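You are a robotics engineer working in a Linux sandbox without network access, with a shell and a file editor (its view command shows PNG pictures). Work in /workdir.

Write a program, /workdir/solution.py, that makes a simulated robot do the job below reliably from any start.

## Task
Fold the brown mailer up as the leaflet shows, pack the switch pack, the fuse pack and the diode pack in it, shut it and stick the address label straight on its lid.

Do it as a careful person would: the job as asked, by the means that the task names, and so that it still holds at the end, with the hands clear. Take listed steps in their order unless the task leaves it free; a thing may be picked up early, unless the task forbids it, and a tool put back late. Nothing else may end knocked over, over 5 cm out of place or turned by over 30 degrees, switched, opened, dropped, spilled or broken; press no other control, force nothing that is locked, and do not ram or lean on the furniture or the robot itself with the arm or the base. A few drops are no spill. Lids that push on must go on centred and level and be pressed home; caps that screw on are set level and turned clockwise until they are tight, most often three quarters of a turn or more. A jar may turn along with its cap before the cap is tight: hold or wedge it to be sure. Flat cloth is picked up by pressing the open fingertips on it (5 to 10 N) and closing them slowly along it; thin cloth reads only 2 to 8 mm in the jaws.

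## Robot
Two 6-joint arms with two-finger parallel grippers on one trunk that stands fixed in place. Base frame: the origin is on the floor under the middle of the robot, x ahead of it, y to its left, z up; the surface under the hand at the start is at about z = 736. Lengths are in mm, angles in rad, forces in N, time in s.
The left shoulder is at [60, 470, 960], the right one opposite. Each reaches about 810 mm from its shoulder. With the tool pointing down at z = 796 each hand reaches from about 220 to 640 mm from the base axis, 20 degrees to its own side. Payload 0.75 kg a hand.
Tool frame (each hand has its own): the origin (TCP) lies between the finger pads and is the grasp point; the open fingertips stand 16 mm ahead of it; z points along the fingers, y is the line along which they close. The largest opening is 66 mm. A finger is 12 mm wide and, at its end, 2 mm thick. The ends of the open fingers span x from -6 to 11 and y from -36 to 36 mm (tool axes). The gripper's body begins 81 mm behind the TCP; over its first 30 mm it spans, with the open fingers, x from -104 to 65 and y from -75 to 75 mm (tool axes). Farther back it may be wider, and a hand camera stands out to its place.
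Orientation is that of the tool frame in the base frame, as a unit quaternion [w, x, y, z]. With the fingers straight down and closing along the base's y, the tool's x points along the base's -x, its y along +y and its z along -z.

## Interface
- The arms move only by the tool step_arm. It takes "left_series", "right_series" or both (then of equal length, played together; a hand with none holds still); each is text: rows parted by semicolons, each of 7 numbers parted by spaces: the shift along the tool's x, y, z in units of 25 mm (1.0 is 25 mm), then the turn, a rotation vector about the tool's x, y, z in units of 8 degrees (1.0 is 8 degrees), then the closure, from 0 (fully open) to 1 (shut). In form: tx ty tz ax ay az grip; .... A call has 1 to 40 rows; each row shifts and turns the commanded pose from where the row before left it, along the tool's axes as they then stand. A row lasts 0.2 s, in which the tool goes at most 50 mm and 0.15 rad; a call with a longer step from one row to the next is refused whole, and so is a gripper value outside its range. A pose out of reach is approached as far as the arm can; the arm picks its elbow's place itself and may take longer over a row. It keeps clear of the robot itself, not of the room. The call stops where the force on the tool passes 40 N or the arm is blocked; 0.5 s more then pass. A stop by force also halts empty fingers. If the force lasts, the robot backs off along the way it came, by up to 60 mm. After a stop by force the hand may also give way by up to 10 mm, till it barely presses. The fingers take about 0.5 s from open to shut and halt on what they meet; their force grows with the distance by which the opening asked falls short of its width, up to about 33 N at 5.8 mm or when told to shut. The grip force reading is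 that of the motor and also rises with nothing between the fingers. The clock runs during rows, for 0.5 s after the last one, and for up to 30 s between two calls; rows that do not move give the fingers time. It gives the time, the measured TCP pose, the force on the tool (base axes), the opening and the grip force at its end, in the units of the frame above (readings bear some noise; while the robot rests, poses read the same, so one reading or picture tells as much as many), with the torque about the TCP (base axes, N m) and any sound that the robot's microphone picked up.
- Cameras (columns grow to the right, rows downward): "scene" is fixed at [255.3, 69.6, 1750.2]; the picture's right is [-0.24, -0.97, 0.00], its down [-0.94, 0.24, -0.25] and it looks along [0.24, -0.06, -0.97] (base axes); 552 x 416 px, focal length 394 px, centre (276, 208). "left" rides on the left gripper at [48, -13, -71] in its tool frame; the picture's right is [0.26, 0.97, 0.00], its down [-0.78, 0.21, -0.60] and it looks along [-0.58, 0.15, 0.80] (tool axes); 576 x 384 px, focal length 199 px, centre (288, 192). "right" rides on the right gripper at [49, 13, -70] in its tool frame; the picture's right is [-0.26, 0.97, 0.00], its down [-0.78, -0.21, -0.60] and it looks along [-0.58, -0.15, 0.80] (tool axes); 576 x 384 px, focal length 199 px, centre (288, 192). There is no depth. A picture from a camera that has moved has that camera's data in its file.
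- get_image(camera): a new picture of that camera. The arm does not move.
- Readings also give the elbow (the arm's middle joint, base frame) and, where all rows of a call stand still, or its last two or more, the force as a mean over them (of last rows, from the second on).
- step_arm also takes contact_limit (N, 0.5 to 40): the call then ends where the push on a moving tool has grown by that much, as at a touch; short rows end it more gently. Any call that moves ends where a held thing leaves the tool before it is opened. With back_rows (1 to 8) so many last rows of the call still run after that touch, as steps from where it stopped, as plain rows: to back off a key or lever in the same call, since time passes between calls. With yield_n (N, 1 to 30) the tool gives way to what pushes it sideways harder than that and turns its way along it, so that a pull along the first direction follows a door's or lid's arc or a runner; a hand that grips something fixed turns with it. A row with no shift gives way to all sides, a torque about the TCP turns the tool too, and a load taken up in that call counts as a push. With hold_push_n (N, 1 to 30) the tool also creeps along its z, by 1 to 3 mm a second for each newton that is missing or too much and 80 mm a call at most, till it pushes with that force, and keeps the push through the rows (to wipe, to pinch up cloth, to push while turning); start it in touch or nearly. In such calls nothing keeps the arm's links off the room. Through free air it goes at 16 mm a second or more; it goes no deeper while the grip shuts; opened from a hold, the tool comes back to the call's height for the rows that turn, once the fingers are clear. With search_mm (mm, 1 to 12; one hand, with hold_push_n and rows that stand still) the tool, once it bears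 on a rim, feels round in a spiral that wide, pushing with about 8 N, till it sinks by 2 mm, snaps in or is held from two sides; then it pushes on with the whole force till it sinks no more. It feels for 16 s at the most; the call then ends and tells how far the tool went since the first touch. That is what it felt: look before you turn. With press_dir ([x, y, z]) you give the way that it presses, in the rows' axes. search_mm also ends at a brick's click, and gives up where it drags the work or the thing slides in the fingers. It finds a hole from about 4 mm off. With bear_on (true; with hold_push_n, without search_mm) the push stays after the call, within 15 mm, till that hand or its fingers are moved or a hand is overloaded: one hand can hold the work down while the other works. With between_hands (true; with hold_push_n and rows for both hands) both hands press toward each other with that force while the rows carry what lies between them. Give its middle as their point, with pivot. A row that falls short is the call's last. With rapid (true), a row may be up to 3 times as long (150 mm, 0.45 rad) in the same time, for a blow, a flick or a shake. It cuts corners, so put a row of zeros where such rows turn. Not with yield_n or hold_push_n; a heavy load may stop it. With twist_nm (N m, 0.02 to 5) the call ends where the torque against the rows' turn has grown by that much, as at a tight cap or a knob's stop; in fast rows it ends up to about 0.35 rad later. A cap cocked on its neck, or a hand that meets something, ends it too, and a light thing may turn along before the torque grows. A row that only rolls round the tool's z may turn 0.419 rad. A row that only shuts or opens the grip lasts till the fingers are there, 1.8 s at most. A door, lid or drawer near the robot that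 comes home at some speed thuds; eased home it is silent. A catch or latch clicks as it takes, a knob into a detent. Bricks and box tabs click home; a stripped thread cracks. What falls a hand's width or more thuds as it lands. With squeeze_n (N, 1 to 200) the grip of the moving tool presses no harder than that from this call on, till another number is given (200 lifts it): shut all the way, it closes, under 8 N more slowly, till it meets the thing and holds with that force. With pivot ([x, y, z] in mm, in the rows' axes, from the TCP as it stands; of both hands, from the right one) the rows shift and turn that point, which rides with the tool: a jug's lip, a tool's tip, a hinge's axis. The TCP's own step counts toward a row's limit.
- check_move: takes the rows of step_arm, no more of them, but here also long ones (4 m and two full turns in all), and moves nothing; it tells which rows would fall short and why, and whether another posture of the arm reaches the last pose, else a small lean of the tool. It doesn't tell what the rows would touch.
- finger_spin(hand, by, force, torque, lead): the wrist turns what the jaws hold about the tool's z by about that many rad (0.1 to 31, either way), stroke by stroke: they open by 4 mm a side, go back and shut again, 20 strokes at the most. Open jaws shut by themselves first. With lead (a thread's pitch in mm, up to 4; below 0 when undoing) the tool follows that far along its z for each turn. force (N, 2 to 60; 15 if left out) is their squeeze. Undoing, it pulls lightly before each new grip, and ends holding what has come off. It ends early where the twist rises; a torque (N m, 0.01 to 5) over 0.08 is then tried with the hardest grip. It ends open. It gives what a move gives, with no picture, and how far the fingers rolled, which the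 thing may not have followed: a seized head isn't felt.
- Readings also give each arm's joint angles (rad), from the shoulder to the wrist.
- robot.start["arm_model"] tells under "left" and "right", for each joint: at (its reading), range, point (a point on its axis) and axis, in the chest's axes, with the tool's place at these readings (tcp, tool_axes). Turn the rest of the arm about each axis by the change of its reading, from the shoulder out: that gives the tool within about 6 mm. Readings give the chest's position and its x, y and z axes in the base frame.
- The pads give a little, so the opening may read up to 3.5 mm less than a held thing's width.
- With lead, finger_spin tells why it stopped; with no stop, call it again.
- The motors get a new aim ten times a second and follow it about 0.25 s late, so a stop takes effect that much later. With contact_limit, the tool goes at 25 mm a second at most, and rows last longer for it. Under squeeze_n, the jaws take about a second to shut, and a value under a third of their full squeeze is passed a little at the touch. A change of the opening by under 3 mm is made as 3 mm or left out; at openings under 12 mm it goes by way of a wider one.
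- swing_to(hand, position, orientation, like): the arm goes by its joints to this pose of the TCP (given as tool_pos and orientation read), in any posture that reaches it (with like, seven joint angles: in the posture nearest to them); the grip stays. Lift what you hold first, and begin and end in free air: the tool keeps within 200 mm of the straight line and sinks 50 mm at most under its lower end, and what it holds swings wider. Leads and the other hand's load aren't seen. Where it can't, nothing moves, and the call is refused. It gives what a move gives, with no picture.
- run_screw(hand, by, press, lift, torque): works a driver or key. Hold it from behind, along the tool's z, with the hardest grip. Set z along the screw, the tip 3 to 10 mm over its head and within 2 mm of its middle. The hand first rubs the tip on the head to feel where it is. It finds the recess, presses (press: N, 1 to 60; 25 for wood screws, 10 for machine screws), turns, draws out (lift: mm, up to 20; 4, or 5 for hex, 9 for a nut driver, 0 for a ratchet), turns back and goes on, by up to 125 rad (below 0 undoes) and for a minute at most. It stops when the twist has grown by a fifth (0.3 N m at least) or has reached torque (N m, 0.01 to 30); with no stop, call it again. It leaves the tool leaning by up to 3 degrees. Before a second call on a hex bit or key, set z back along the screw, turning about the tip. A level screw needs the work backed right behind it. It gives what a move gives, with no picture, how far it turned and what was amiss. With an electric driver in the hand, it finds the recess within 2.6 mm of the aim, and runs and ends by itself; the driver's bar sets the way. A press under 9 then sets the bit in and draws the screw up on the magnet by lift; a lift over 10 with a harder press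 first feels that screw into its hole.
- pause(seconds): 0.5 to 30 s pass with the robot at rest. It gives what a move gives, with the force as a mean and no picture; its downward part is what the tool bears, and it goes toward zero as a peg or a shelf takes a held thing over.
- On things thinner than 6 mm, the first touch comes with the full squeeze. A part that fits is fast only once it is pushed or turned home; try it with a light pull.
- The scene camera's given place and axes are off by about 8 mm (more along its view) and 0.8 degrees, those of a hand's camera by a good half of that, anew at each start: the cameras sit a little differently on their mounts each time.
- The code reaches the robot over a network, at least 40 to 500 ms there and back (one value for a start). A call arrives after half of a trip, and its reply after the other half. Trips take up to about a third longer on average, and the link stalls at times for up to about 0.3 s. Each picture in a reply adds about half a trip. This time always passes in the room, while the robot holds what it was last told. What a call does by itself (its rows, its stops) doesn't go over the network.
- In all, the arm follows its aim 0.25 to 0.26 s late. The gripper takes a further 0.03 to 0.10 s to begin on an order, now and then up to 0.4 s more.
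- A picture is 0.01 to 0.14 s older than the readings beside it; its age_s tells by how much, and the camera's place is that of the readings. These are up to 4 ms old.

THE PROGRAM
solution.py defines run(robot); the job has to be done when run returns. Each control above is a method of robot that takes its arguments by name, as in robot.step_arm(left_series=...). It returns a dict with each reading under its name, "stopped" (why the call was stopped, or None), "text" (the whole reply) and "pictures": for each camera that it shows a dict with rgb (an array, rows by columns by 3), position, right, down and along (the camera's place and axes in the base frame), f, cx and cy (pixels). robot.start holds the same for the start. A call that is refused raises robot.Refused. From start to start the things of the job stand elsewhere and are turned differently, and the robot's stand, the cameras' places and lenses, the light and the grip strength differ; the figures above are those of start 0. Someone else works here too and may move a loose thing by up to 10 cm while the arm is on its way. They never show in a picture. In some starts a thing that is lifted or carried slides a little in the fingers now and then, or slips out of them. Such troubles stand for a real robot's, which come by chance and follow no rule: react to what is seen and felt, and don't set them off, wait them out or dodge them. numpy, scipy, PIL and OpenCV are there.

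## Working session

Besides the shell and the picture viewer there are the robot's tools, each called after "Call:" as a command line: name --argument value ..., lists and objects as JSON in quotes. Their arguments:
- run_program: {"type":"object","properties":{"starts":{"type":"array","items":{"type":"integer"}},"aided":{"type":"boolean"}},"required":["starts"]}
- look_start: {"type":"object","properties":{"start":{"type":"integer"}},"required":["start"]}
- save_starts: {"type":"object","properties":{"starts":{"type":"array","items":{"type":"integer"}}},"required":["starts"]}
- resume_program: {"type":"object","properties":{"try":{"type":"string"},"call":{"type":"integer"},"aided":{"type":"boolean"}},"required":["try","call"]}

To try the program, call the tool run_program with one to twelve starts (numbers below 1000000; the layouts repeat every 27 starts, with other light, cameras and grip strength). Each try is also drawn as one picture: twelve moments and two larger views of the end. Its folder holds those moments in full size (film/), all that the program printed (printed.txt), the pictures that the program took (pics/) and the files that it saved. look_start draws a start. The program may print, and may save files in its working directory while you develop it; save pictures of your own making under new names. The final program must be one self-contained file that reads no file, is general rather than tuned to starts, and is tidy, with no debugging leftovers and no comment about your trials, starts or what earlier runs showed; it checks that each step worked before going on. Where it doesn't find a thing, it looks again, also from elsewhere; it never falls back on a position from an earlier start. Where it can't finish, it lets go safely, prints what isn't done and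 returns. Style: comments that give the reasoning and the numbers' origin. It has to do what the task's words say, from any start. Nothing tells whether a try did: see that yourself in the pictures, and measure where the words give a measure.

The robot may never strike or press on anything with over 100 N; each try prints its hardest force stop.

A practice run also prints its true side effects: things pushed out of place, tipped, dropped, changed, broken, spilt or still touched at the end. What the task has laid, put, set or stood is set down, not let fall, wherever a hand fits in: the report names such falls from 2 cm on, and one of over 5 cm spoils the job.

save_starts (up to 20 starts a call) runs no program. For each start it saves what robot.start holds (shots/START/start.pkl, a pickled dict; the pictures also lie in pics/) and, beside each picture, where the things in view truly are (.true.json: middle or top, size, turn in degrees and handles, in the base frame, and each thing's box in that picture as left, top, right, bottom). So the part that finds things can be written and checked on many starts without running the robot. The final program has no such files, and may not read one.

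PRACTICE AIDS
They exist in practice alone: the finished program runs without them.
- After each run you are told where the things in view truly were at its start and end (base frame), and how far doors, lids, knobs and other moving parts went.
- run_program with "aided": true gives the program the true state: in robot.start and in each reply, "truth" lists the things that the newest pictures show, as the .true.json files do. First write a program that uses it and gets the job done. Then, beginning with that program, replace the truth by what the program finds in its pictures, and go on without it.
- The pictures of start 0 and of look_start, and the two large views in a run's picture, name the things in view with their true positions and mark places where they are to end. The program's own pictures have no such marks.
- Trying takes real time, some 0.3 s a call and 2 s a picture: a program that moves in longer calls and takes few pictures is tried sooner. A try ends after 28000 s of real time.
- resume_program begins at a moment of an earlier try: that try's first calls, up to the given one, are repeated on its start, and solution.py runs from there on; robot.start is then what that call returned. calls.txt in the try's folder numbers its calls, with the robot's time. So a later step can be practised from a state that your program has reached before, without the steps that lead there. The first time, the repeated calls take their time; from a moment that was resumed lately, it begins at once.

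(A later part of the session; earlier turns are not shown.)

```bash
cd /workdir && python3 build.py final && python3 -c "import solution" && wc -l solution.py && cat dev/hooks.py dev/aid.py dev/mkrooms.py
```

```text
2651 solution.py
# ---- development hooks (not part of the final program) ----
import pickle, time, os, sys, traceback, json
np.set_printoptions(suppress=True, linewidth=220, precision=1)
SHORT={'bottom':'tip','front wall':'F','back wall':'B','right front ear':'RFe','right back ear':'RBe','left front ear':'LFe','left back ear':'LBe','right outer wall':'Ro','right wall top':'Rt','right inner wall':'Ri','left outer wall':'Lo','left wall top':'Lt','left inner wall':'Li','lid':'lid','right wing':'Rw','left wing':'Lw','tuck':'tuck'}
def tname(n): return 'brown mailer '+{'tuck':'tuck flap','right wing':'right lid wing','left wing':'left lid wing'}.get(n,n)
def astr(A): return ' '.join(f'{SHORT[k]}{v:.0f}' for k,v in A.items() if k in SHORT and abs(v)>1.5)
B=None
class Spy:
    def __init__(s,robot,n=0):
        s.r=robot; s.start=robot.start; s.Refused=robot.Refused; s.n=n; s.truth={}; s.fresh={}; s.f=open('log.txt','w',buffering=1); s.pk=open('log.pkl','wb'); s.t=0; s.t0=time.time(); s.note(robot.start)
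        global SPY; SPY=s
    def note(s,r):
        s.fresh={t['name']:t for t in r.get('truth') or []}; s.truth.update(s.fresh); s.t=r.get('time',s.t)
    def __getattr__(s,k):
        if k.startswith('__'): raise AttributeError(k)
        def call(**kw):
            r=getattr(s.r,k)(**kw); s.n+=1; s.note(r)
            e={a:b for a,b in r.items() if a!='pictures'}; e.update(n=s.n,call=k,camera=kw.get('camera'),cmd=B and {a.name:(a.sent,a.q,a.sense,a.push,a.zero,a.trim,a.foot,a.mount) for a in B.rig.arms},mailer=B and B.mailer and (B.mailer.pose,B.mailer.angles),true=(s.truth.get('brown mailer'),s.angles()))
            pickle.dump(e,s.pk); s.pk.flush()
            if r.get('stopped'): log('STOP',r['stopped'][11:50])
            for l in r.get('text','').split('\n'):
                if 'heard' in l or 'short' in l: INFO.append(l[:40].replace('heard: ','')+str(s.n))
            return r
        return call
    def angles(s):
        A={n:s.truth[tname(n)]['now'] for n in NAMES if tname(n) in s.truth}; t=s.truth.get('brown mailer',{}).get('tilt',0)
        return dict(A,bottom=t*(t>12))
    def tstr(s):
        m=s.truth.get('brown mailer')
        return (f"M{[int(v) for v in m['centre']]}/{m['yaw']:.0f}/{m['tilt']:.0f} " if m else '')+astr(s.angles())
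def log(*a): print(SPY.n,f'{SPY.t:.0f}s',*a,file=SPY.f)
def save(b,tag):
    rig=b.rig
    st=dict(n=SPY.n,truth=SPY.truth,arms=[dict(a.__dict__,load=a.load and (a.load.name,tuple(a.load.grip),a.load.width,a.load.origin)) for a in rig.arms],rig={k:v for k,v in rig.__dict__.items() if k not in('robot','left','right','arms')},
            pose=b.mailer.pose,angles=b.mailer.angles,room=b.room.__dict__,rest={k:v for k,v in b.__dict__.items() if k not in('rig','mailer','room')})
    import gzip; pickle.dump(st,gzip.open(f'state_{SPY.n}.gz','wb',1)); log('SAVED',tag)
def load(b):
    """resume: find the saved state whose readings equal robot.start"""
    import gzip,glob
    me=os.getcwd().split('_')[-1]
    for f in [os.environ['STATE']] if 'STATE' in os.environ else [f for f in open('/workdir/dev/resume.txt').read().split() if f.split('/')[0].split('_')[-1]==me]:
        st=pickle.load(gzip.open(f'/workdir/runs/{f}.gz' if '/' in f else f'/workdir/mock/{f}.gz'))
        if all(norm(np.subtract(st['arms'][0]['reply'][k],SPY.start[k]))<3 for k in('left_tool_pos','right_tool_pos')) and abs(st['arms'][0]['reply']['time']-SPY.start['time'])<10: break
    else: raise SystemExit('no state matches')
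    SPY.n=st['n']; SPY.truth={**st['truth'],**SPY.truth}
    for a,d in zip(b.rig.arms,st['arms']): a.habits=np.zeros((2,6)); a.load=None; a.__dict__.update(d); a.load=a.load and Load(a.load[0],Ways(*a.load[1]),a.load[2],a.load[-1])
    b.rig.clicks=0; b.rig.squeeze=200; b.delivered=set(); b.latched=set(); b.wanted=None; b.tries=Counter(); b.attempted={}; b.rig.__dict__.update(st['rig']); b.mailer=Mailer(st['pose'],st['angles']); b.room=Room.__new__(Room); b.room.__dict__.update(st['room']); b.__dict__.update(st['rest'])
    if 'things' not in st['rest']: b.things=dict(b.packs,label=b.label); del b.packs,b.label
    b.room.put_packs(b.things,b.wanted)
def ps(p): return f'({p[0,3]:.1f},{p[1,3]:.1f})/{yaw_of(p):.1f}'
def wstr(p):
    w=p.stroke.ways; a=w.axes[p.way]; z=-a[:3,2]; az=heading(z); el=np.degrees(np.arcsin(np.clip(z[2],-1,1))); r=-yaw_of(inverse(leaning(az,el,0))@a)%360
    return f'{p.arm.name[0].upper()}@{w.spot[p.way].round().astype(int).tolist()} az{az:.0f} el{el:.0f} r{r:.0f} f{w.follow[p.way]}'.replace(', ',',')
def tipm(b,arm,finger=0,gap=OPEN): return apply(inverse(b.mailer.pose)@arm.tool(),fingertip(finger,gap))
def fm(b,arm): return rotate(inverse(b.mailer.pose),arm.reading('wrist_force')).round()
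def trace(cls,name,show):
    f=getattr(cls,name)
    def g(self,*a,**k):
        r=f(self,*a,**k); t=show(self,r,*a,**k)
        if t: log(name,t)
        return r
    setattr(cls,name,g)
def errs(b):
    if not SPY.truth: return ''
    T=SPY.angles(); M=b.mailer.angles; f=lambda A,n:A.get(n,0)+(A.get(PANELS[n].parent,0) if 'inner' in n else 0)
    e=' '.join(f'{SHORT[n]}{f(M,n)-f(T,n):+.0f}' for n in NAMES if 'top' not in n and abs(f(M,n)-f(T,n))>8); m=SPY.truth['brown mailer']
    d=norm(b.mailer.corners('bottom').mean(0)[:2]-m['centre'][:2]); y=wrap(yaw_of(b.mailer.pose)-m['yaw'])
    return e+(f' d{d:.0f}/{y:.0f}' if d>11 or abs(y)>4 else '')
LAST=['']
def show_look(b,r,*a,**k):
    e=errs(b); key=re.sub(r'[-+0-9]','',e)
    if e and key!=LAST[0]: INFO.append(f'ERR{SPY.n}[{e}]')
    LAST[0]=key
    return f'{len(a)} fit{r:.0f} {ps(b.mailer.pose)} {astr(b.mailer.angles)} | {e}'
trace(Bench,'look',show_look)
trace(Bench,'fit_arms',lambda b,r,s:f'{len(s)} sightings')
trace(Handler,'drag',lambda b,r,parts,track:ps(track[-1]))
trace(Handler,'engage',lambda b,r,*a,**k:' '.join(map(wstr,r)))
def begin(robot,cls):
    global B
    if robot.start['time']>1:
        B=b=cls.__new__(cls); b.rig=Rig.__new__(Rig); b.rig.robot=Spy(robot); b.rig.left,b.rig.right=b.rig.arms=[Arm.__new__(Arm) for _ in range(2)]; load(b)
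    else:
        B=b=cls(Spy(robot))
        b.set_up(); save(b,'cal')
    return b
def run(robot):
    try: main(robot)
    except Exception: log(' < '.join(f'{f.name}:{f.lineno}' for f in traceback.extract_tb(sys.exc_info()[2])[::-1]),repr(sys.exc_info()[1]))
    raise SystemExit('test')
trace(Handler,'tow',lambda b,r,parts,track:wstr(parts[0])+ps(track[-1]))
def fine(name,rows=8):
    """log the true angles every few rows of this method"""
    f=getattr(Handler,name)
    def g(b,*a,**k):
        global CALL_ROWS
        CALL_ROWS=rows; take=Rig.take; seen=[SPY.angles()]; o=[]
        def t(s,r):
            take(s,r); A=SPY.angles(); d={n:v for n,v in A.items() if abs(v-seen[0].get(n,0))>2.5}
            if d: seen[0].update(d); m=SPY.truth['brown mailer']; o.append(' '.join(f'{SHORT[k]}{v:.0f}' for k,v in d.items())+(f" T{m['tilt']:.0f}" if m['tilt']>1.5 else ''))
        Rig.take=t
        try: return f(b,*a,**k)
        finally:
            CALL_ROWS=40; Rig.take=take
            if o: log(name,'|'.join(o))
    setattr(Handler,name,g)
def _rec(b,*a,f=Job.recover):
    save(b,''); INFO[:]=[]; f(b,*a)
    if INFO: log('recover',*INFO)
Job.recover=_rec
def tpk(b,n):
    t=SPY.truth.get('address label' if n=='label' else n)
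    return f"{apply(inverse(b.mailer.pose),t['centre']).round().astype(int).tolist()}/{wrap(t['yaw']-yaw_of(b.mailer.pose),180):.0f}/{t.get('tilt',0):.0f}".replace(' ','') if t else ''
INFO=[]
trace(Packer,'pick_up',lambda b,r,n,p:INFO.append(f"pick{SPY.n}{p.arm.name[0]}"))
trace(Packer,'new_place',lambda b,r,n,s,t,k:INFO.append(f"{'lift' if k else 'draw'}{SPY.n}"))
trace(Packer,'find',lambda b,r,n:INFO.append(f'seen{(inverse(b.mailer.pose)@r)[:2,3].round().astype(int).tolist()}/{wrap(yaw_of(inverse(b.mailer.pose)@r),180):.0f} {tpk(b,n)}'))
_fold=Job.fold; _deliver=Job.deliver; _perform=Job.perform
def fold(b,step,f):
    ang=lambda:SPY.angles() if SPY.truth else b.mailer.angles
    save(b,''); A=ang(); n=SPY.n; INFO[:]=[]
    try: _fold(b,step,f)
    finally: log('FOLD',n,step.name.replace('the ','').replace('fold ','').replace('right','R').replace('left','L'),*INFO,'>',' '.join(f'{SHORT[k]}{v:.0f}' for k,v in ang().items() if abs(v-A.get(k,0))>5))
def perform(b,*a):
    save(b,''); INFO.append(f'@{SPY.n}'); _perform(b,*a)
def deliver(b,n):
    save(b,''); k=SPY.n; INFO[:]=[]
    try: _deliver(b,n)
    finally: log('DELIVER',k,n,*INFO)
Job.fold=fold; Job.deliver=deliver; Job.perform=perform
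trace(Handler,'drag',lambda b,r,parts,track:INFO.append('dD'[len(parts)-1]))
trace(Handler,'tow',lambda b,r,parts,track:INFO.append('t'))
def print(*a,file=None):
    import builtins
    builtins.print(*a,file=file) if file or not str(a[:1]).startswith("('While") else log('SETBACK',str(a[0]).split(': ',1)[-1].split('(')[0])
"""mock states for all layouts, from the start pictures with the arms painted out"""
from t6 import *
os.chdir('/workdir'); ims=[]
for s in range(27):
    st=pickle.load(gzip.open('runs/028_start4/state_51.gz')); b=offline('028_start4/state_51')
    T=truth(s); start=pickle.load(open(f'shots/{s}/start.pkl','rb')); p=start['pictures']['scene']; tc=table_colour(p)
    m=T['brown mailer']; z=m['centre'][2]-1.5; b.rig.table_z=z; b.mailer=Mailer(lying(*m['centre'][:2],z,m['yaw']))
    v=View(p,camera_pose(p),tc); b.locate_camera(v,40); v.pose=b.mailer.pose@v.pose
    mask=np.zeros(v.grey.shape,np.uint8)
    for n in SHOULDER:
        a=Arm(n,start); fr=link_frames(a.shoulder,a.q)
        for x in np.vstack([a.balls(a.q,OPEN),moved_balls(fr[1],FOREARM_BALLS)]):
            cv2.circle(mask,tuple(int(c) for c in v.project(x[:3])),int((x[3]+25)*v.focal/norm(x[:3]-v.eye)),1,-1)
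    bare=morph((cv2.GaussianBlur(abs(v.warmth),(0,0),1)<.085)&v.table&(v.grey>.5)&(mask==0),cv2.MORPH_OPEN,4)
    hull=cv2.fillConvexPoly(np.zeros_like(mask),cv2.convexHull(np.argwhere(bare)[:,::-1].astype(np.int32).copy()),1)
    rgb=np.array(p['rgb']); rgb[(mask&hull)>0]=tc; v=View({**p,'rgb':rgb},v.pose,tc)
    v0=View(p,v.pose,tc); b.survey(v0)
    for n in PACKS:
        if n in T: b.packs[n]=lying(*T[n]['centre'][:2],z+16,T[n]['yaw'])
        else: print(s,'no',n); b.packs.pop(n)
    if 'address label' in T: l=T['address label']; b.label=lying(*l['centre'][:2],z+LABEL_HEIGHT,l['yaw'])
    else: print(s,'no label')
    r=Room(v,b.mailer,b.packs,b.label)
    st.update(pose=b.mailer.pose,angles=b.mailer.angles,room=r.__dict__,truth={}); st['rest'].update(packs=b.packs,label=b.label); st['rig'].update(table_z=z,scene_pose=v.pose)
    os.makedirs('mock',exist_ok=True); pickle.dump(st,gzip.open(f'mock/{s}.gz','wb',1))
    im=np.full(r.off_table.shape+(3,),40,np.uint8); im[r.off_table==0]=150
    for n in NAMES: im[r.polygon(b.mailer.corners(n))]=(200,150,90)
    for n,c in(('things',(255,255,0)),('large things',(255,128,0)),('leaflets',(255,255,255)),('feeder',(0,0,0)),('packs',(255,0,0))): im[r.layers[n][0]==0]=c
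    im[:,275]=(0,0,255); im[150]=(0,0,255)
    im=im[85:275,110:400][::-1,::-1]; im=cv2.resize(im,None,fx=.7,fy=.7,interpolation=cv2.INTER_AREA); cv2.putText(im,str(s),(2,128),0,.5,(0,255,0)); ims.append(im)
grid(ims,6)
```

Call:
run_program --starts '[35]'

```text
start 35: the program ran to its end; ended at 1491 s after 745 calls; force stops 0; side effects: none; picture: runs/104_start35/film.png
truly, at the start (base frame, mm): brown mailer middle [407.0, -94.0, 739.0], turned 3.0 degrees; switch pack middle [252.0, 214.0, 745.0], turned 39.0 degrees; brown mailer inside top [407.0, -90.0, 740.0], turned 3.0 degrees; fuse pack middle [346.0, 226.0, 745.0], turned 27.0 degrees; diode pack middle [359.0, 307.0, 745.0], turned 112.0 degrees; address label middle [488.0, 155.0, 813.0], turned -60.0 degrees; brown mailer left outer wall middle [292.0, -100.0, 739.0], turned to -0.0 degrees (shut 90.0, open 0.0); brown mailer left back ear middle [300.0, -18.0, 739.0], turned to 0.0 degrees (shut 90.0, open 0.0); brown mailer left wall top middle [257.0, -102.0, 739.0], turned to -0.0 degrees (shut 90.0, open 0.0); brown mailer back wall middle [402.0, -11.0, 739.0], turned to -0.0 degrees (shut 90.0, open 0.0); brown mailer left front ear middle [309.0, -181.0, 739.0], turned to -0.0 degrees (shut 90.0, open 0.0); brown mailer front wall middle [412.0, -176.0, 739.0], turned to 0.0 degrees (shut 90.0, open 0.0); brown mailer left inner wall middle [224.0, -104.0, 739.0], turned to -0.0 degrees (shut 90.0, open 0.0); brown mailer left lid wing middle [303.0, 65.0, 739.0], turned to 0.0 degrees (shut 90.0, open 0.0); brown mailer lid middle [398.0, 71.0, 739.0], turned to -0.0 degrees (shut 90.0, open 0.0); brown mailer right outer wall middle [522.0, -87.0, 739.0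], turned to -0.0 degrees (shut 90.0, open 0.0)
truly, at the end (base frame, mm): brown mailer middle [435.0, -173.0, 739.0], turned -129.0 degrees; address label middle [488.0, 155.0, 813.0], turned -60.0 degrees; thumb screw middle [440.0, -529.0, 796.0], turned -89.0 degrees; case cover middle [456.0, -631.0, 797.0], turned -89.0 degrees; thumb screw middle [443.0, -671.0, 796.0], turned -89.0 degrees; grip clip middle [503.0, -594.0, 781.0], turned -89.0 degrees; brown mailer right wall top middle [385.0, -235.0, 802.0], turned to 83.6 degrees (shut 90.0, open 0.0); torch body middle [456.0, -631.0, 774.0], turned -89.0 degrees; brown mailer right lid wing middle [389.0, -228.0, 787.0], turned to 89.0 degrees (shut 90.0, open 0.0); brown mailer right outer wall middle [383.0, -238.0, 771.0], turned to 89.6 degrees (shut 90.0, open 0.0); brown mailer lid middle [437.0, -174.0, 810.0], turned to 80.6 degrees (shut 90.0, open 0.0); brown mailer back wall middle [475.0, -205.0, 771.0], turned to 90.1 degrees (shut 90.0, open 0.0); brown mailer tuck flap middle [398.0, -143.0, 790.0], turned to 97.4 degrees (shut 90.0, open 0.0); brown mailer front wall middle [395.0, -140.0, 770.0], turned to 89.3 degrees (shut 90.0, open 0.0); label feeder middle [540.0, 185.0, 775.0], turned -60.0 degrees
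truly, parts that move: brown mailer left outer wall turns from 90 (shut) to 0 (open) degrees: -0 at the start, -0 to 90.4 on the way, 89.6 at the end; brown mailer left back ear turns from 90 (shut) to 0 (open) degrees: 0 at the start, -0.9 to 141.3 on the way, 89.4 at the end; brown mailer left wall top turns from 90 (shut) to 0 (open) degrees: -0 at the start, -0.1 to 90.2 on the way, 90.2 at the end; brown mailer back wall turns from 90 (shut) to 0 (open) degrees: -0 at the start, -0 to 141.2 on the way, 90.1 at the end; brown mailer left front ear turns from 90 (shut) to 0 (open) degrees: -0 at the start, -1.4 to 129.3 on the way, 89.4 at the end; brown mailer front wall turns from 90 (shut) to 0 (open) degrees: 0 at the start, -0.1 to 135.3 on the way, 89.3 at the end; brown mailer left inner wall turns from 90 (shut) to 0 (open) degrees: -0 at the start, -0 to 95.6 on the way, 89.2 at the end; brown mailer left lid wing turns from 90 (shut) to 0 (open) degrees: 0 at the start, -2.8 to 148.6 on the way, 96.2 at the end
While trying to fold the left wing: it has not worked.
While trying to press the lid home: it has not worked.
While trying to press the lid home: it has not worked.
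While trying to press the lid home: it has not worked.
While trying to press the lid home: it has not worked.
While trying to press the lid home: it has not worked.
While trying to press the lid home: it has not worked.
Giving up: 6 tries to press the lid home have failed.
Not done: press the lid home, stick the label on.
```

View /workdir/runs/104_start35/film.png

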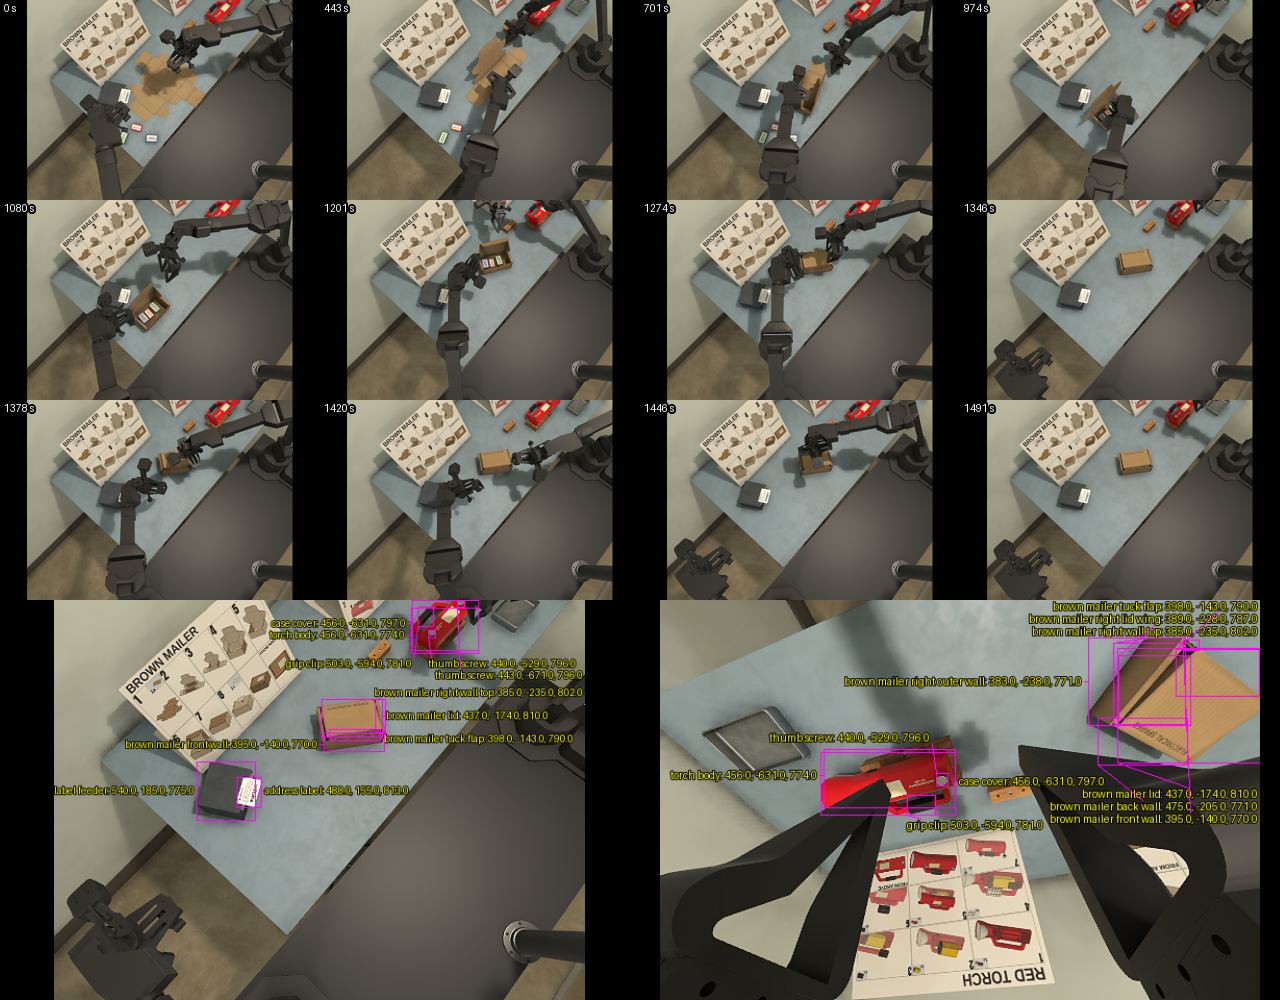

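```bash
cd /workdir; ls runs/104_start35 ; ls runs/104_start35/pics | wc -l; ls runs/104_start35/pics | grep png | tail -150 | tr '\n' ' ' | sed 's/.png//g'; tail -3 runs/104_start35/calls.txt | cut -c1-200; df -h /workdir | tail -1
```

```text
calls.txt
film
film.png
pics
printed.txt
solution.py
598
378_scene 379_right 380_left 383_scene 384_right 385_left 391_scene 392_right 401_scene 402_left 403_right 405_scene 406_right 407_left 412_scene 413_right 423_scene 424_left 425_right 427_scene 428_right 429_left 436_scene 437_right 447_scene 448_left 449_right 451_scene 452_right 453_left 459_scene 460_right 471_scene 472_left 473_right 475_left 482_scene 483_left 488_left 490_left 497_scene 498_left 503_left 505_left 513_scene 514_left 520_left 522_scene 523_left 530_scene 531_left 533_scene 534_right 535_left 540_scene 541_right 550_scene 551_left 552_right 554_scene 555_left 556_right 561_scene 562_left 573_scene 574_right 575_left 577_scene 580_scene 581_right 582_left 584_scene 585_left 586_right 592_scene 593_left 603_scene 604_right 605_left 607_scene 608_right 614_scene 615_right 617_scene 618_right 626_scene 627_left 628_right 631_scene 632_right 633_left 639_scene 640_right 649_scene 650_left 651_right 653_scene 654_right 661_scene 662_left 663_right 666_scene 669_scene 670_left 671_right 673_scene 674_right 681_scene 682_left 683_right 685_scene 688_scene 689_left 690_right 692_scene 693_right 700_scene 701_left 702_right 704_scene 707_scene 708_left 709_right 711_scene 712_right 719_scene 720_left 721_right 724_scene 727_scene 728_left 729_right 731_scene 732_right 741_scene 742_left 743_right 745_scene 748_scene 749_left 750_right 752_scene 753_right 761_scene 762_left 763_right 765_scene 768_scene 769_left 770_right 743 1482.5 s get_image
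744 1482.6 s get_image
745 1490.6 s step_arm
/dev/vda        252G  8.2G   73G  11% /
```

```bash
cd /workdir && cat dev/sheet.py | head -30; python3 - <<'E'
from PIL import Image
import numpy as np
d='runs/104_start35/pics/'
n=['471_left','472_right','550_scene','574_right','575_left','604_right','627_left','650_left','651_right']
import os
n=[x for x in ['472_left','473_right','551_left','552_right','605_left','628_right','650_left','651_right','663_right'] if os.path.exists(d+x+'.png')]
ims=[np.array(Image.open(d+x+'.png').convert('RGB'))[:300,60:516] for x in n]
Image.fromarray(np.vstack([np.hstack(ims[i:i+3]) for i in range(0,9,3)])).save('v/s.png')
E
```

```text
import sys,glob,os
from PIL import Image,ImageDraw
def sheet(files,out='/workdir/v/s.png',cols=3,scale=1.0):
    ims=[Image.open(f).convert('RGB') for f in files]
    w=int(max(i.width for i in ims)*scale);h=int(max(i.height for i in ims)*scale)
    W=Image.new('RGB',(w*cols,h*((len(ims)+cols-1)//cols)))
    for k,(i,f) in enumerate(zip(ims,files)):
        i=i.resize((int(i.width*scale),int(i.height*scale)),Image.LANCZOS); ImageDraw.Draw(i).text((3,3),os.path.basename(f),fill=(255,255,0))
        W.paste(i,(w*(k%cols),h*(k//cols)))
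    W.save(out)
if __name__=='__main__':
    sheet(sys.argv[3:],cols=int(sys.argv[1]),scale=float(sys.argv[2]))
```

View /workdir/v/s.png

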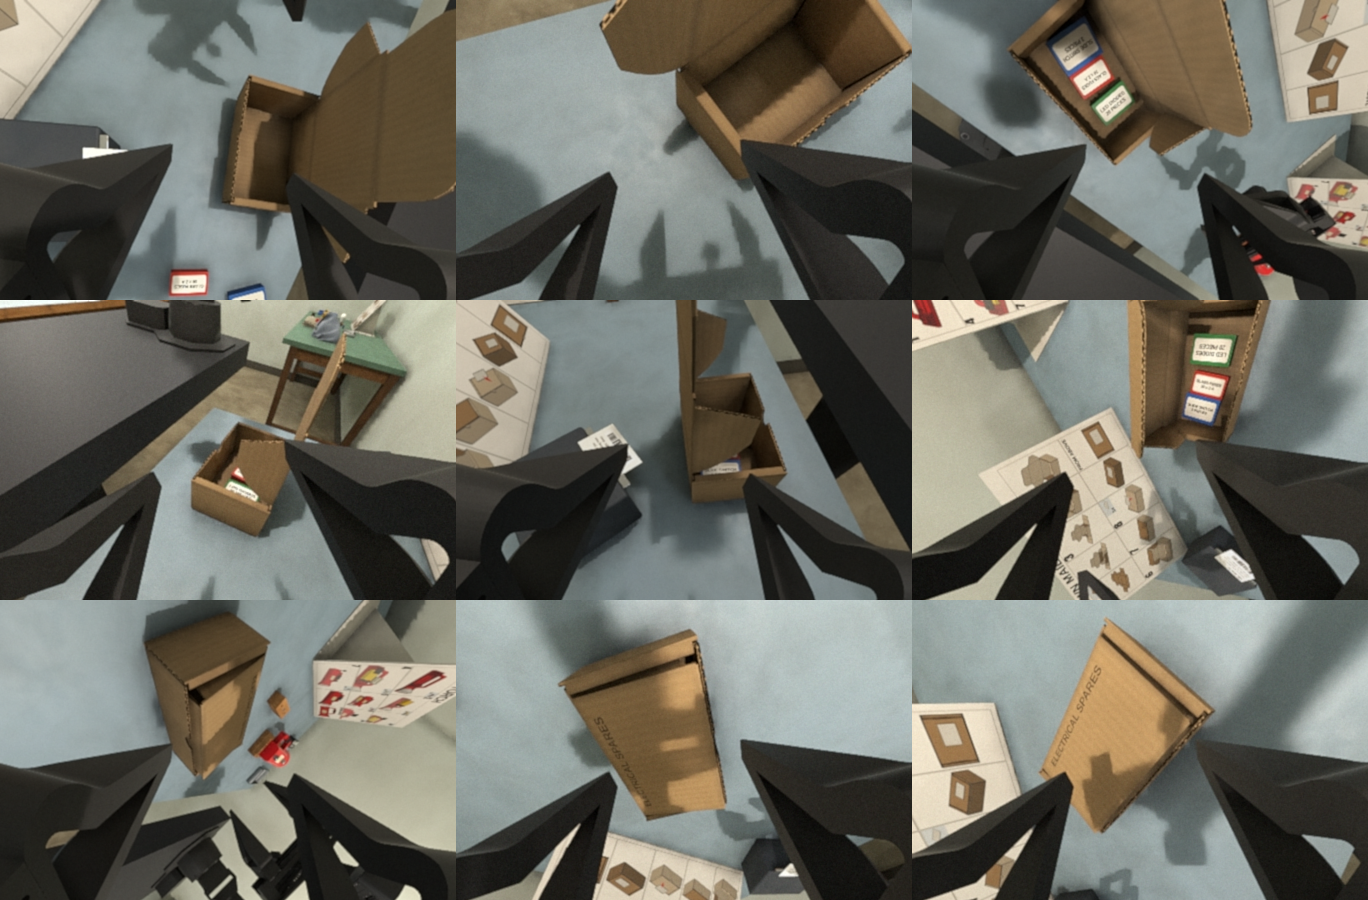

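```bash
cd /workdir && python3 - <<'E'
from PIL import Image
import numpy as np
d='runs/104_start35/pics/'
n=['488_left','503_left','520_left','551_left','582_left','628_right']
ims=[np.array(Image.open(d+x+'.png').convert('RGB'))[:260,60:516] for x in n]
Image.fromarray(np.vstack([np.hstack(ims[i:i+3]) for i in range(0,6,3)])).save('v/s.png')
E
sed -n 1,75p src/20_mailer.py
```

```text
# ---------------------------------------------------------------------------
# The mailer
# ---------------------------------------------------------------------------
# Its frame lies on the table under the middle of the bottom, with x along the
# long side and y toward the lid.  The outlines are the die-cut shape of the
# flat blank in that frame.  Hinges lie halfway up the card, and their angles
# count from flat (0) toward the finished box (90).

CARD = 3.0
MID = CARD / 2
BOX_HEIGHT = 65.0
SIDES, ENDS = {'right': 1, 'left': -1}, {'back': 1, 'front': -1}


def opposite(side):
    return 'left' if side == 'right' else 'right'


def side_panels(side):
    return [f'{side} {part}' for part in ('outer wall', 'wall top', 'inner wall')]


def held_by(side):
    """The hinges that stand square once this side is home."""
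    return [*side_panels(side), *(f'{side} {end} ear' for end in ENDS), 'back wall', 'front wall']


Panel = namedtuple('Panel', 'parent hinge outward outline')


def mirrored(half):
    return half + [(-x, y) for x, y in half[::-1] if x]


def die_cut():
    panels = {}

    def add(name, parent, hinge, outward, outline, flip=(1, 1)):
        outline = np.array(outline, float) * flip
        if cv2.contourArea(outline.astype(np.float32), True) < 0:
            outline = outline[::-1]
        panels[name] = Panel(parent, np.r_[np.multiply(hinge, flip), MID],
                             np.r_[np.multiply(outward, flip), 0.0], outline)

    # The bottom's angle is how far the mailer is tipped up about its back edge.
    add('bottom', None, (0, 51.5), (0, -1), mirrored([(83.2, -51.5), (83.2, 51.5)]))
    add('front wall', 'bottom', (0, -51.5), (0, -1),
        mirrored([(0, -103.3), (7.5, -106.2), (11.3, -114.3), (80, -114.3), (80, -51.5)]))
    add('back wall', 'bottom', (0, 51.5), (0, 1), mirrored([(80, 51.5), (80, 114.5)]))
    add('lid', 'back wall', (0, 114.5), (0, 1), mirrored([(72.3, 114.5), (72.3, 213.8)]))
    add('tuck', 'lid', (0, 213.8), (0, 1),
        mirrored([(67.5, 213.8), (67.5, 251), (64.9, 261), (57.5, 268.3), (47.5, 271)]))
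    for side, sx in SIDES.items():
        for end, sy in ENDS.items():
            add(f'{side} {end} ear', f'{end} wall', (80, 83), (1, 0),
                [(80, 54.8), (124.5, 54.8), (127.5, 58), (127.5, 96.5), (102.5, 111.2), (80, 112.5)], (sx, sy))
        add(f'{side} outer wall', 'bottom', (83.2, 0), (1, 0),
            [(83.2, -53), (146.4, -53), (146.4, 53), (83.2, 53)], (sx, 1))
        add(f'{side} wall top', f'{side} outer wall', (146.4, 0), (1, 0),
            [(146.4, -49.5), (153, -49.5), (153, 49.5), (146.4, 49.5)], (sx, 1))
        add(f'{side} inner wall', f'{side} wall top', (153, 0), (1, 0),
            [(153, -49), (215, -46), (215, 46), (153, 49)], (sx, 1))
        add(f'{side} wing', 'lid', (72.3, 163), (1, 0),
            [(72.3, 116.9), (88, 121.3), (98, 127), (112.3, 140.6), (125.9, 159.4), (125.9, 188.9),
             (72.3, 208.3)], (sx, 1))
    return panels


PANELS = die_cut()
NAMES = list(PANELS)


def hinge_axis(name):
    return np.cross(PANELS[name].outward, Z)
```

View /workdir/v/s.png

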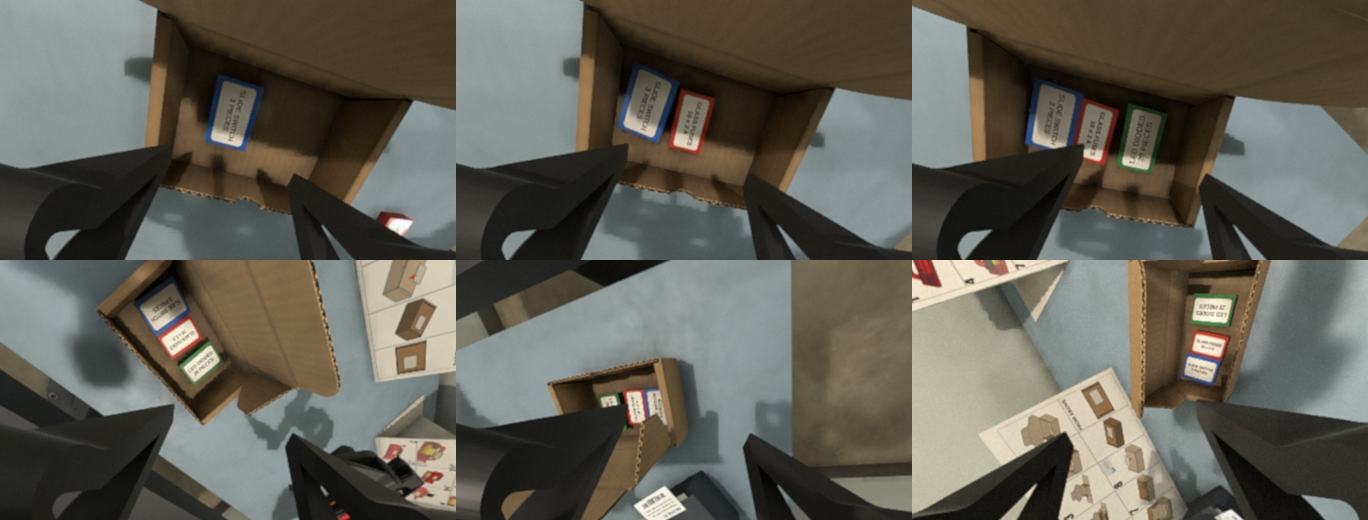

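```bash
cd /workdir && sed -n 1,60p src/40_vision.py; cat runs/104_start35/pics/520_left.json | tr -d ' \n' | cut -c1-600; grep -n "def view" -A14 src/35_arms.py
```

```text
# ---------------------------------------------------------------------------
# Seeing the mailer
# ---------------------------------------------------------------------------


def camera_pose(picture):
    axes = Rotation.from_matrix(np.c_[picture['right'], picture['down'], picture['along']])
    return pose_of(axes.as_matrix(), picture['position'])


def table_colour(picture):
    """The table is the coldest large surface in the room; it serves as the grey card."""
    rgb = cv2.GaussianBlur(np.asarray(picture['rgb'], np.float32), (0, 0), 1.5).reshape(-1, 3)
    rgb = rgb[rgb.min(1) > 55]
    warmth = np.log(rgb[:, 0] / rgb[:, 2])
    usual = np.percentile(warmth, 6)
    for _ in range(3):
        like = abs(warmth - usual) < 0.05
        usual = np.median(warmth[like])
    return np.median(rgb[like], 0)


class View:
    """A picture, the pose of its camera and what its colours mean.
    Colours are divided by the table's, which takes out the camera's cast."""

    def __init__(self, picture, pose, table):
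        self.pose = pose
        self.focal = picture['f']
        self.centre = np.array([picture['cx'], picture['cy']]) - 0.5
        self.rgb = cv2.GaussianBlur(np.asarray(picture['rgb'], np.float32), (0, 0), 0.6) / table
        self.grey = self.rgb.mean(2)
        red, green, blue = np.moveaxis(np.log(cv2.GaussianBlur(self.rgb, (0, 0), 0.6) + 0.02), 2, 0)
        # Colour ratios hardly change in shadow.  Warmth is 0 for the table, 0.12 for
        # the feeder, 0.22 for the robot, 0.5 for the floor and 0.63 for the card.
        self.warmth, self.tint = red - blue, green - (red + blue) / 2
        self.card = (abs(self.warmth - 0.7) < 0.2) & (abs(self.tint - 0.03) < 0.08) & (self.grey > 0.2)
        self.table = (abs(self.warmth) < 0.11) & (abs(self.tint) < 0.07) & (self.grey > 0.4)
        # This mix is zero on card however it is lit, and 1 on the table.  Being linear,
        # it has its steepest slope right on a blurred edge, which a ratio would not.
        self.not_card = (self.rgb[..., 2] - 0.52 * self.rgb[..., 0]) / 0.48

    @property
    def eye(self):
        return self.pose[:3, 3]

    def project(self, points):
        local = (points - self.eye) @ self.pose[:3, :3]
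        return self.centre + self.focal * local[..., :2] / np.maximum(local[..., 2:], 1e-3)

    def ground(self, pixels, height):
        """Where the rays through these pixels reach that height."""
        pixels = (np.asarray(pixels, float) - self.centre) / self.focal
        ray = rotate(self.pose, np.concatenate([pixels, np.ones_like(pixels[..., :1])], -1))
        return self.eye + ray * (height - self.eye[2]) / np.minimum(ray[..., 2:], -1e-3)

    @cached_property
    def features(self):
        """By pixel: whether it is card, whether it is table, and the three terms of the structure
        tensor.  That is taken of the logarithm, so that an edge counts as much in shadow as in light."""
{"position":[324.8,15.9,933.7],"right":[-0.5623,0.8232,0.0791],"down":[0.7849,0.5011,0.3643],"along":[0.2602,0.267,-0.928],"f":199.0,"cx":288.0,"cy":192.0,"age_s":0.047}
230:    def view(self, arm=None):
231-        """A new picture from an arm's camera, or from the scene camera."""
232-        name = arm.name if arm else 'scene'
233-        picture = self.robot.get_image(camera=name)['pictures'][name]
234-        if name not in self.table_colours:
235-            self.table_colours[name] = table_colour(picture)
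236-        return View(picture, arm.tool() @ arm.mount if arm else self.scene_pose, self.table_colours[name])
```

```bash
cd /workdir && python3 - <<'E'
from PIL import Image
im=Image.open('runs/104_start35/pics/520_left.png').crop((100,10,400,240)).resize((1050,805),Image.LANCZOS); im.save('v/s.png')
E
```

```text
(no output)
```

View /workdir/v/s.png

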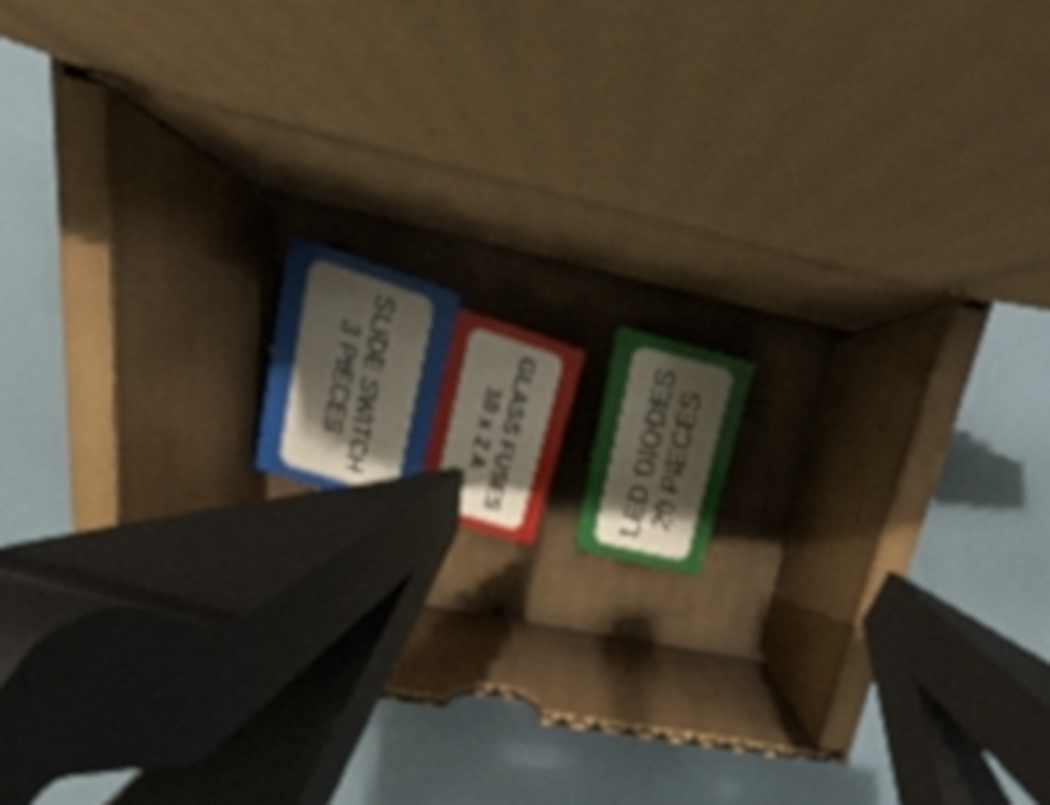

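```bash
cd /workdir && cat > dev/rooms.py <<'E'
import sys,gzip,pickle,glob; sys.path[:0]=['/workdir']
from lib import *; from PIL import Image
def room_picture(st,k):
    r=Room.__new__(Room); r.__dict__.update(st['room']); R=st['rest']; r.put_packs(R.get('things') or R['packs'])
    im=np.full(r.places.shape,90,np.uint8); im[r.off_table==0]=200; m=Mailer(st['pose'],st['angles'])
    for l,c in(('plate',(50,50,90)),('turrets',(20,20,50))): im[r.layers[l][0]==0]=c
    for n in NAMES: im[r.polygon(m.corners(n))]=(200,150,90) if n!='bottom' else (150,100,50)
    for l,c in(('things',(200,200,0)),('large things',(200,0,0)),('leaflets',(255,255,255)),('feeder',(0,0,0)),('label',(255,0,255)),('packs',(0,130,0))): im[r.layers[l][0]==0]=c
    im[::25,::25]=(0,0,255); im[:,275][::2]=(0,0,255)
    im=np.ascontiguousarray(im[70:260,115:405][::-1,::-1]); cv2.putText(im,k,(5,20),0,.6,(0,255,255),2); return im
if __name__=='__main__':
  T=[]
  for k in sys.argv[1:]:
    f=f'/workdir/mock/{k}.gz' if '_' not in k else min(glob.glob(f'/workdir/runs/{k}/state_*.gz'),key=lambda f:int(f.split('_')[-1][:-3]))
    T.append(room_picture(pickle.load(gzip.open(f)),k))
  T+=[T[0]*0]*(-len(T)%4)
  Image.fromarray(np.vstack([np.hstack(T[i:i+4]) for i in range(0,len(T),4)])).save('/workdir/v/s.png')
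E
python3 dev/rooms.py 103_start3 103_start5 103_start9 103_start19 3 5 9 19 15 20 21 23
```

```text
(no output)
```

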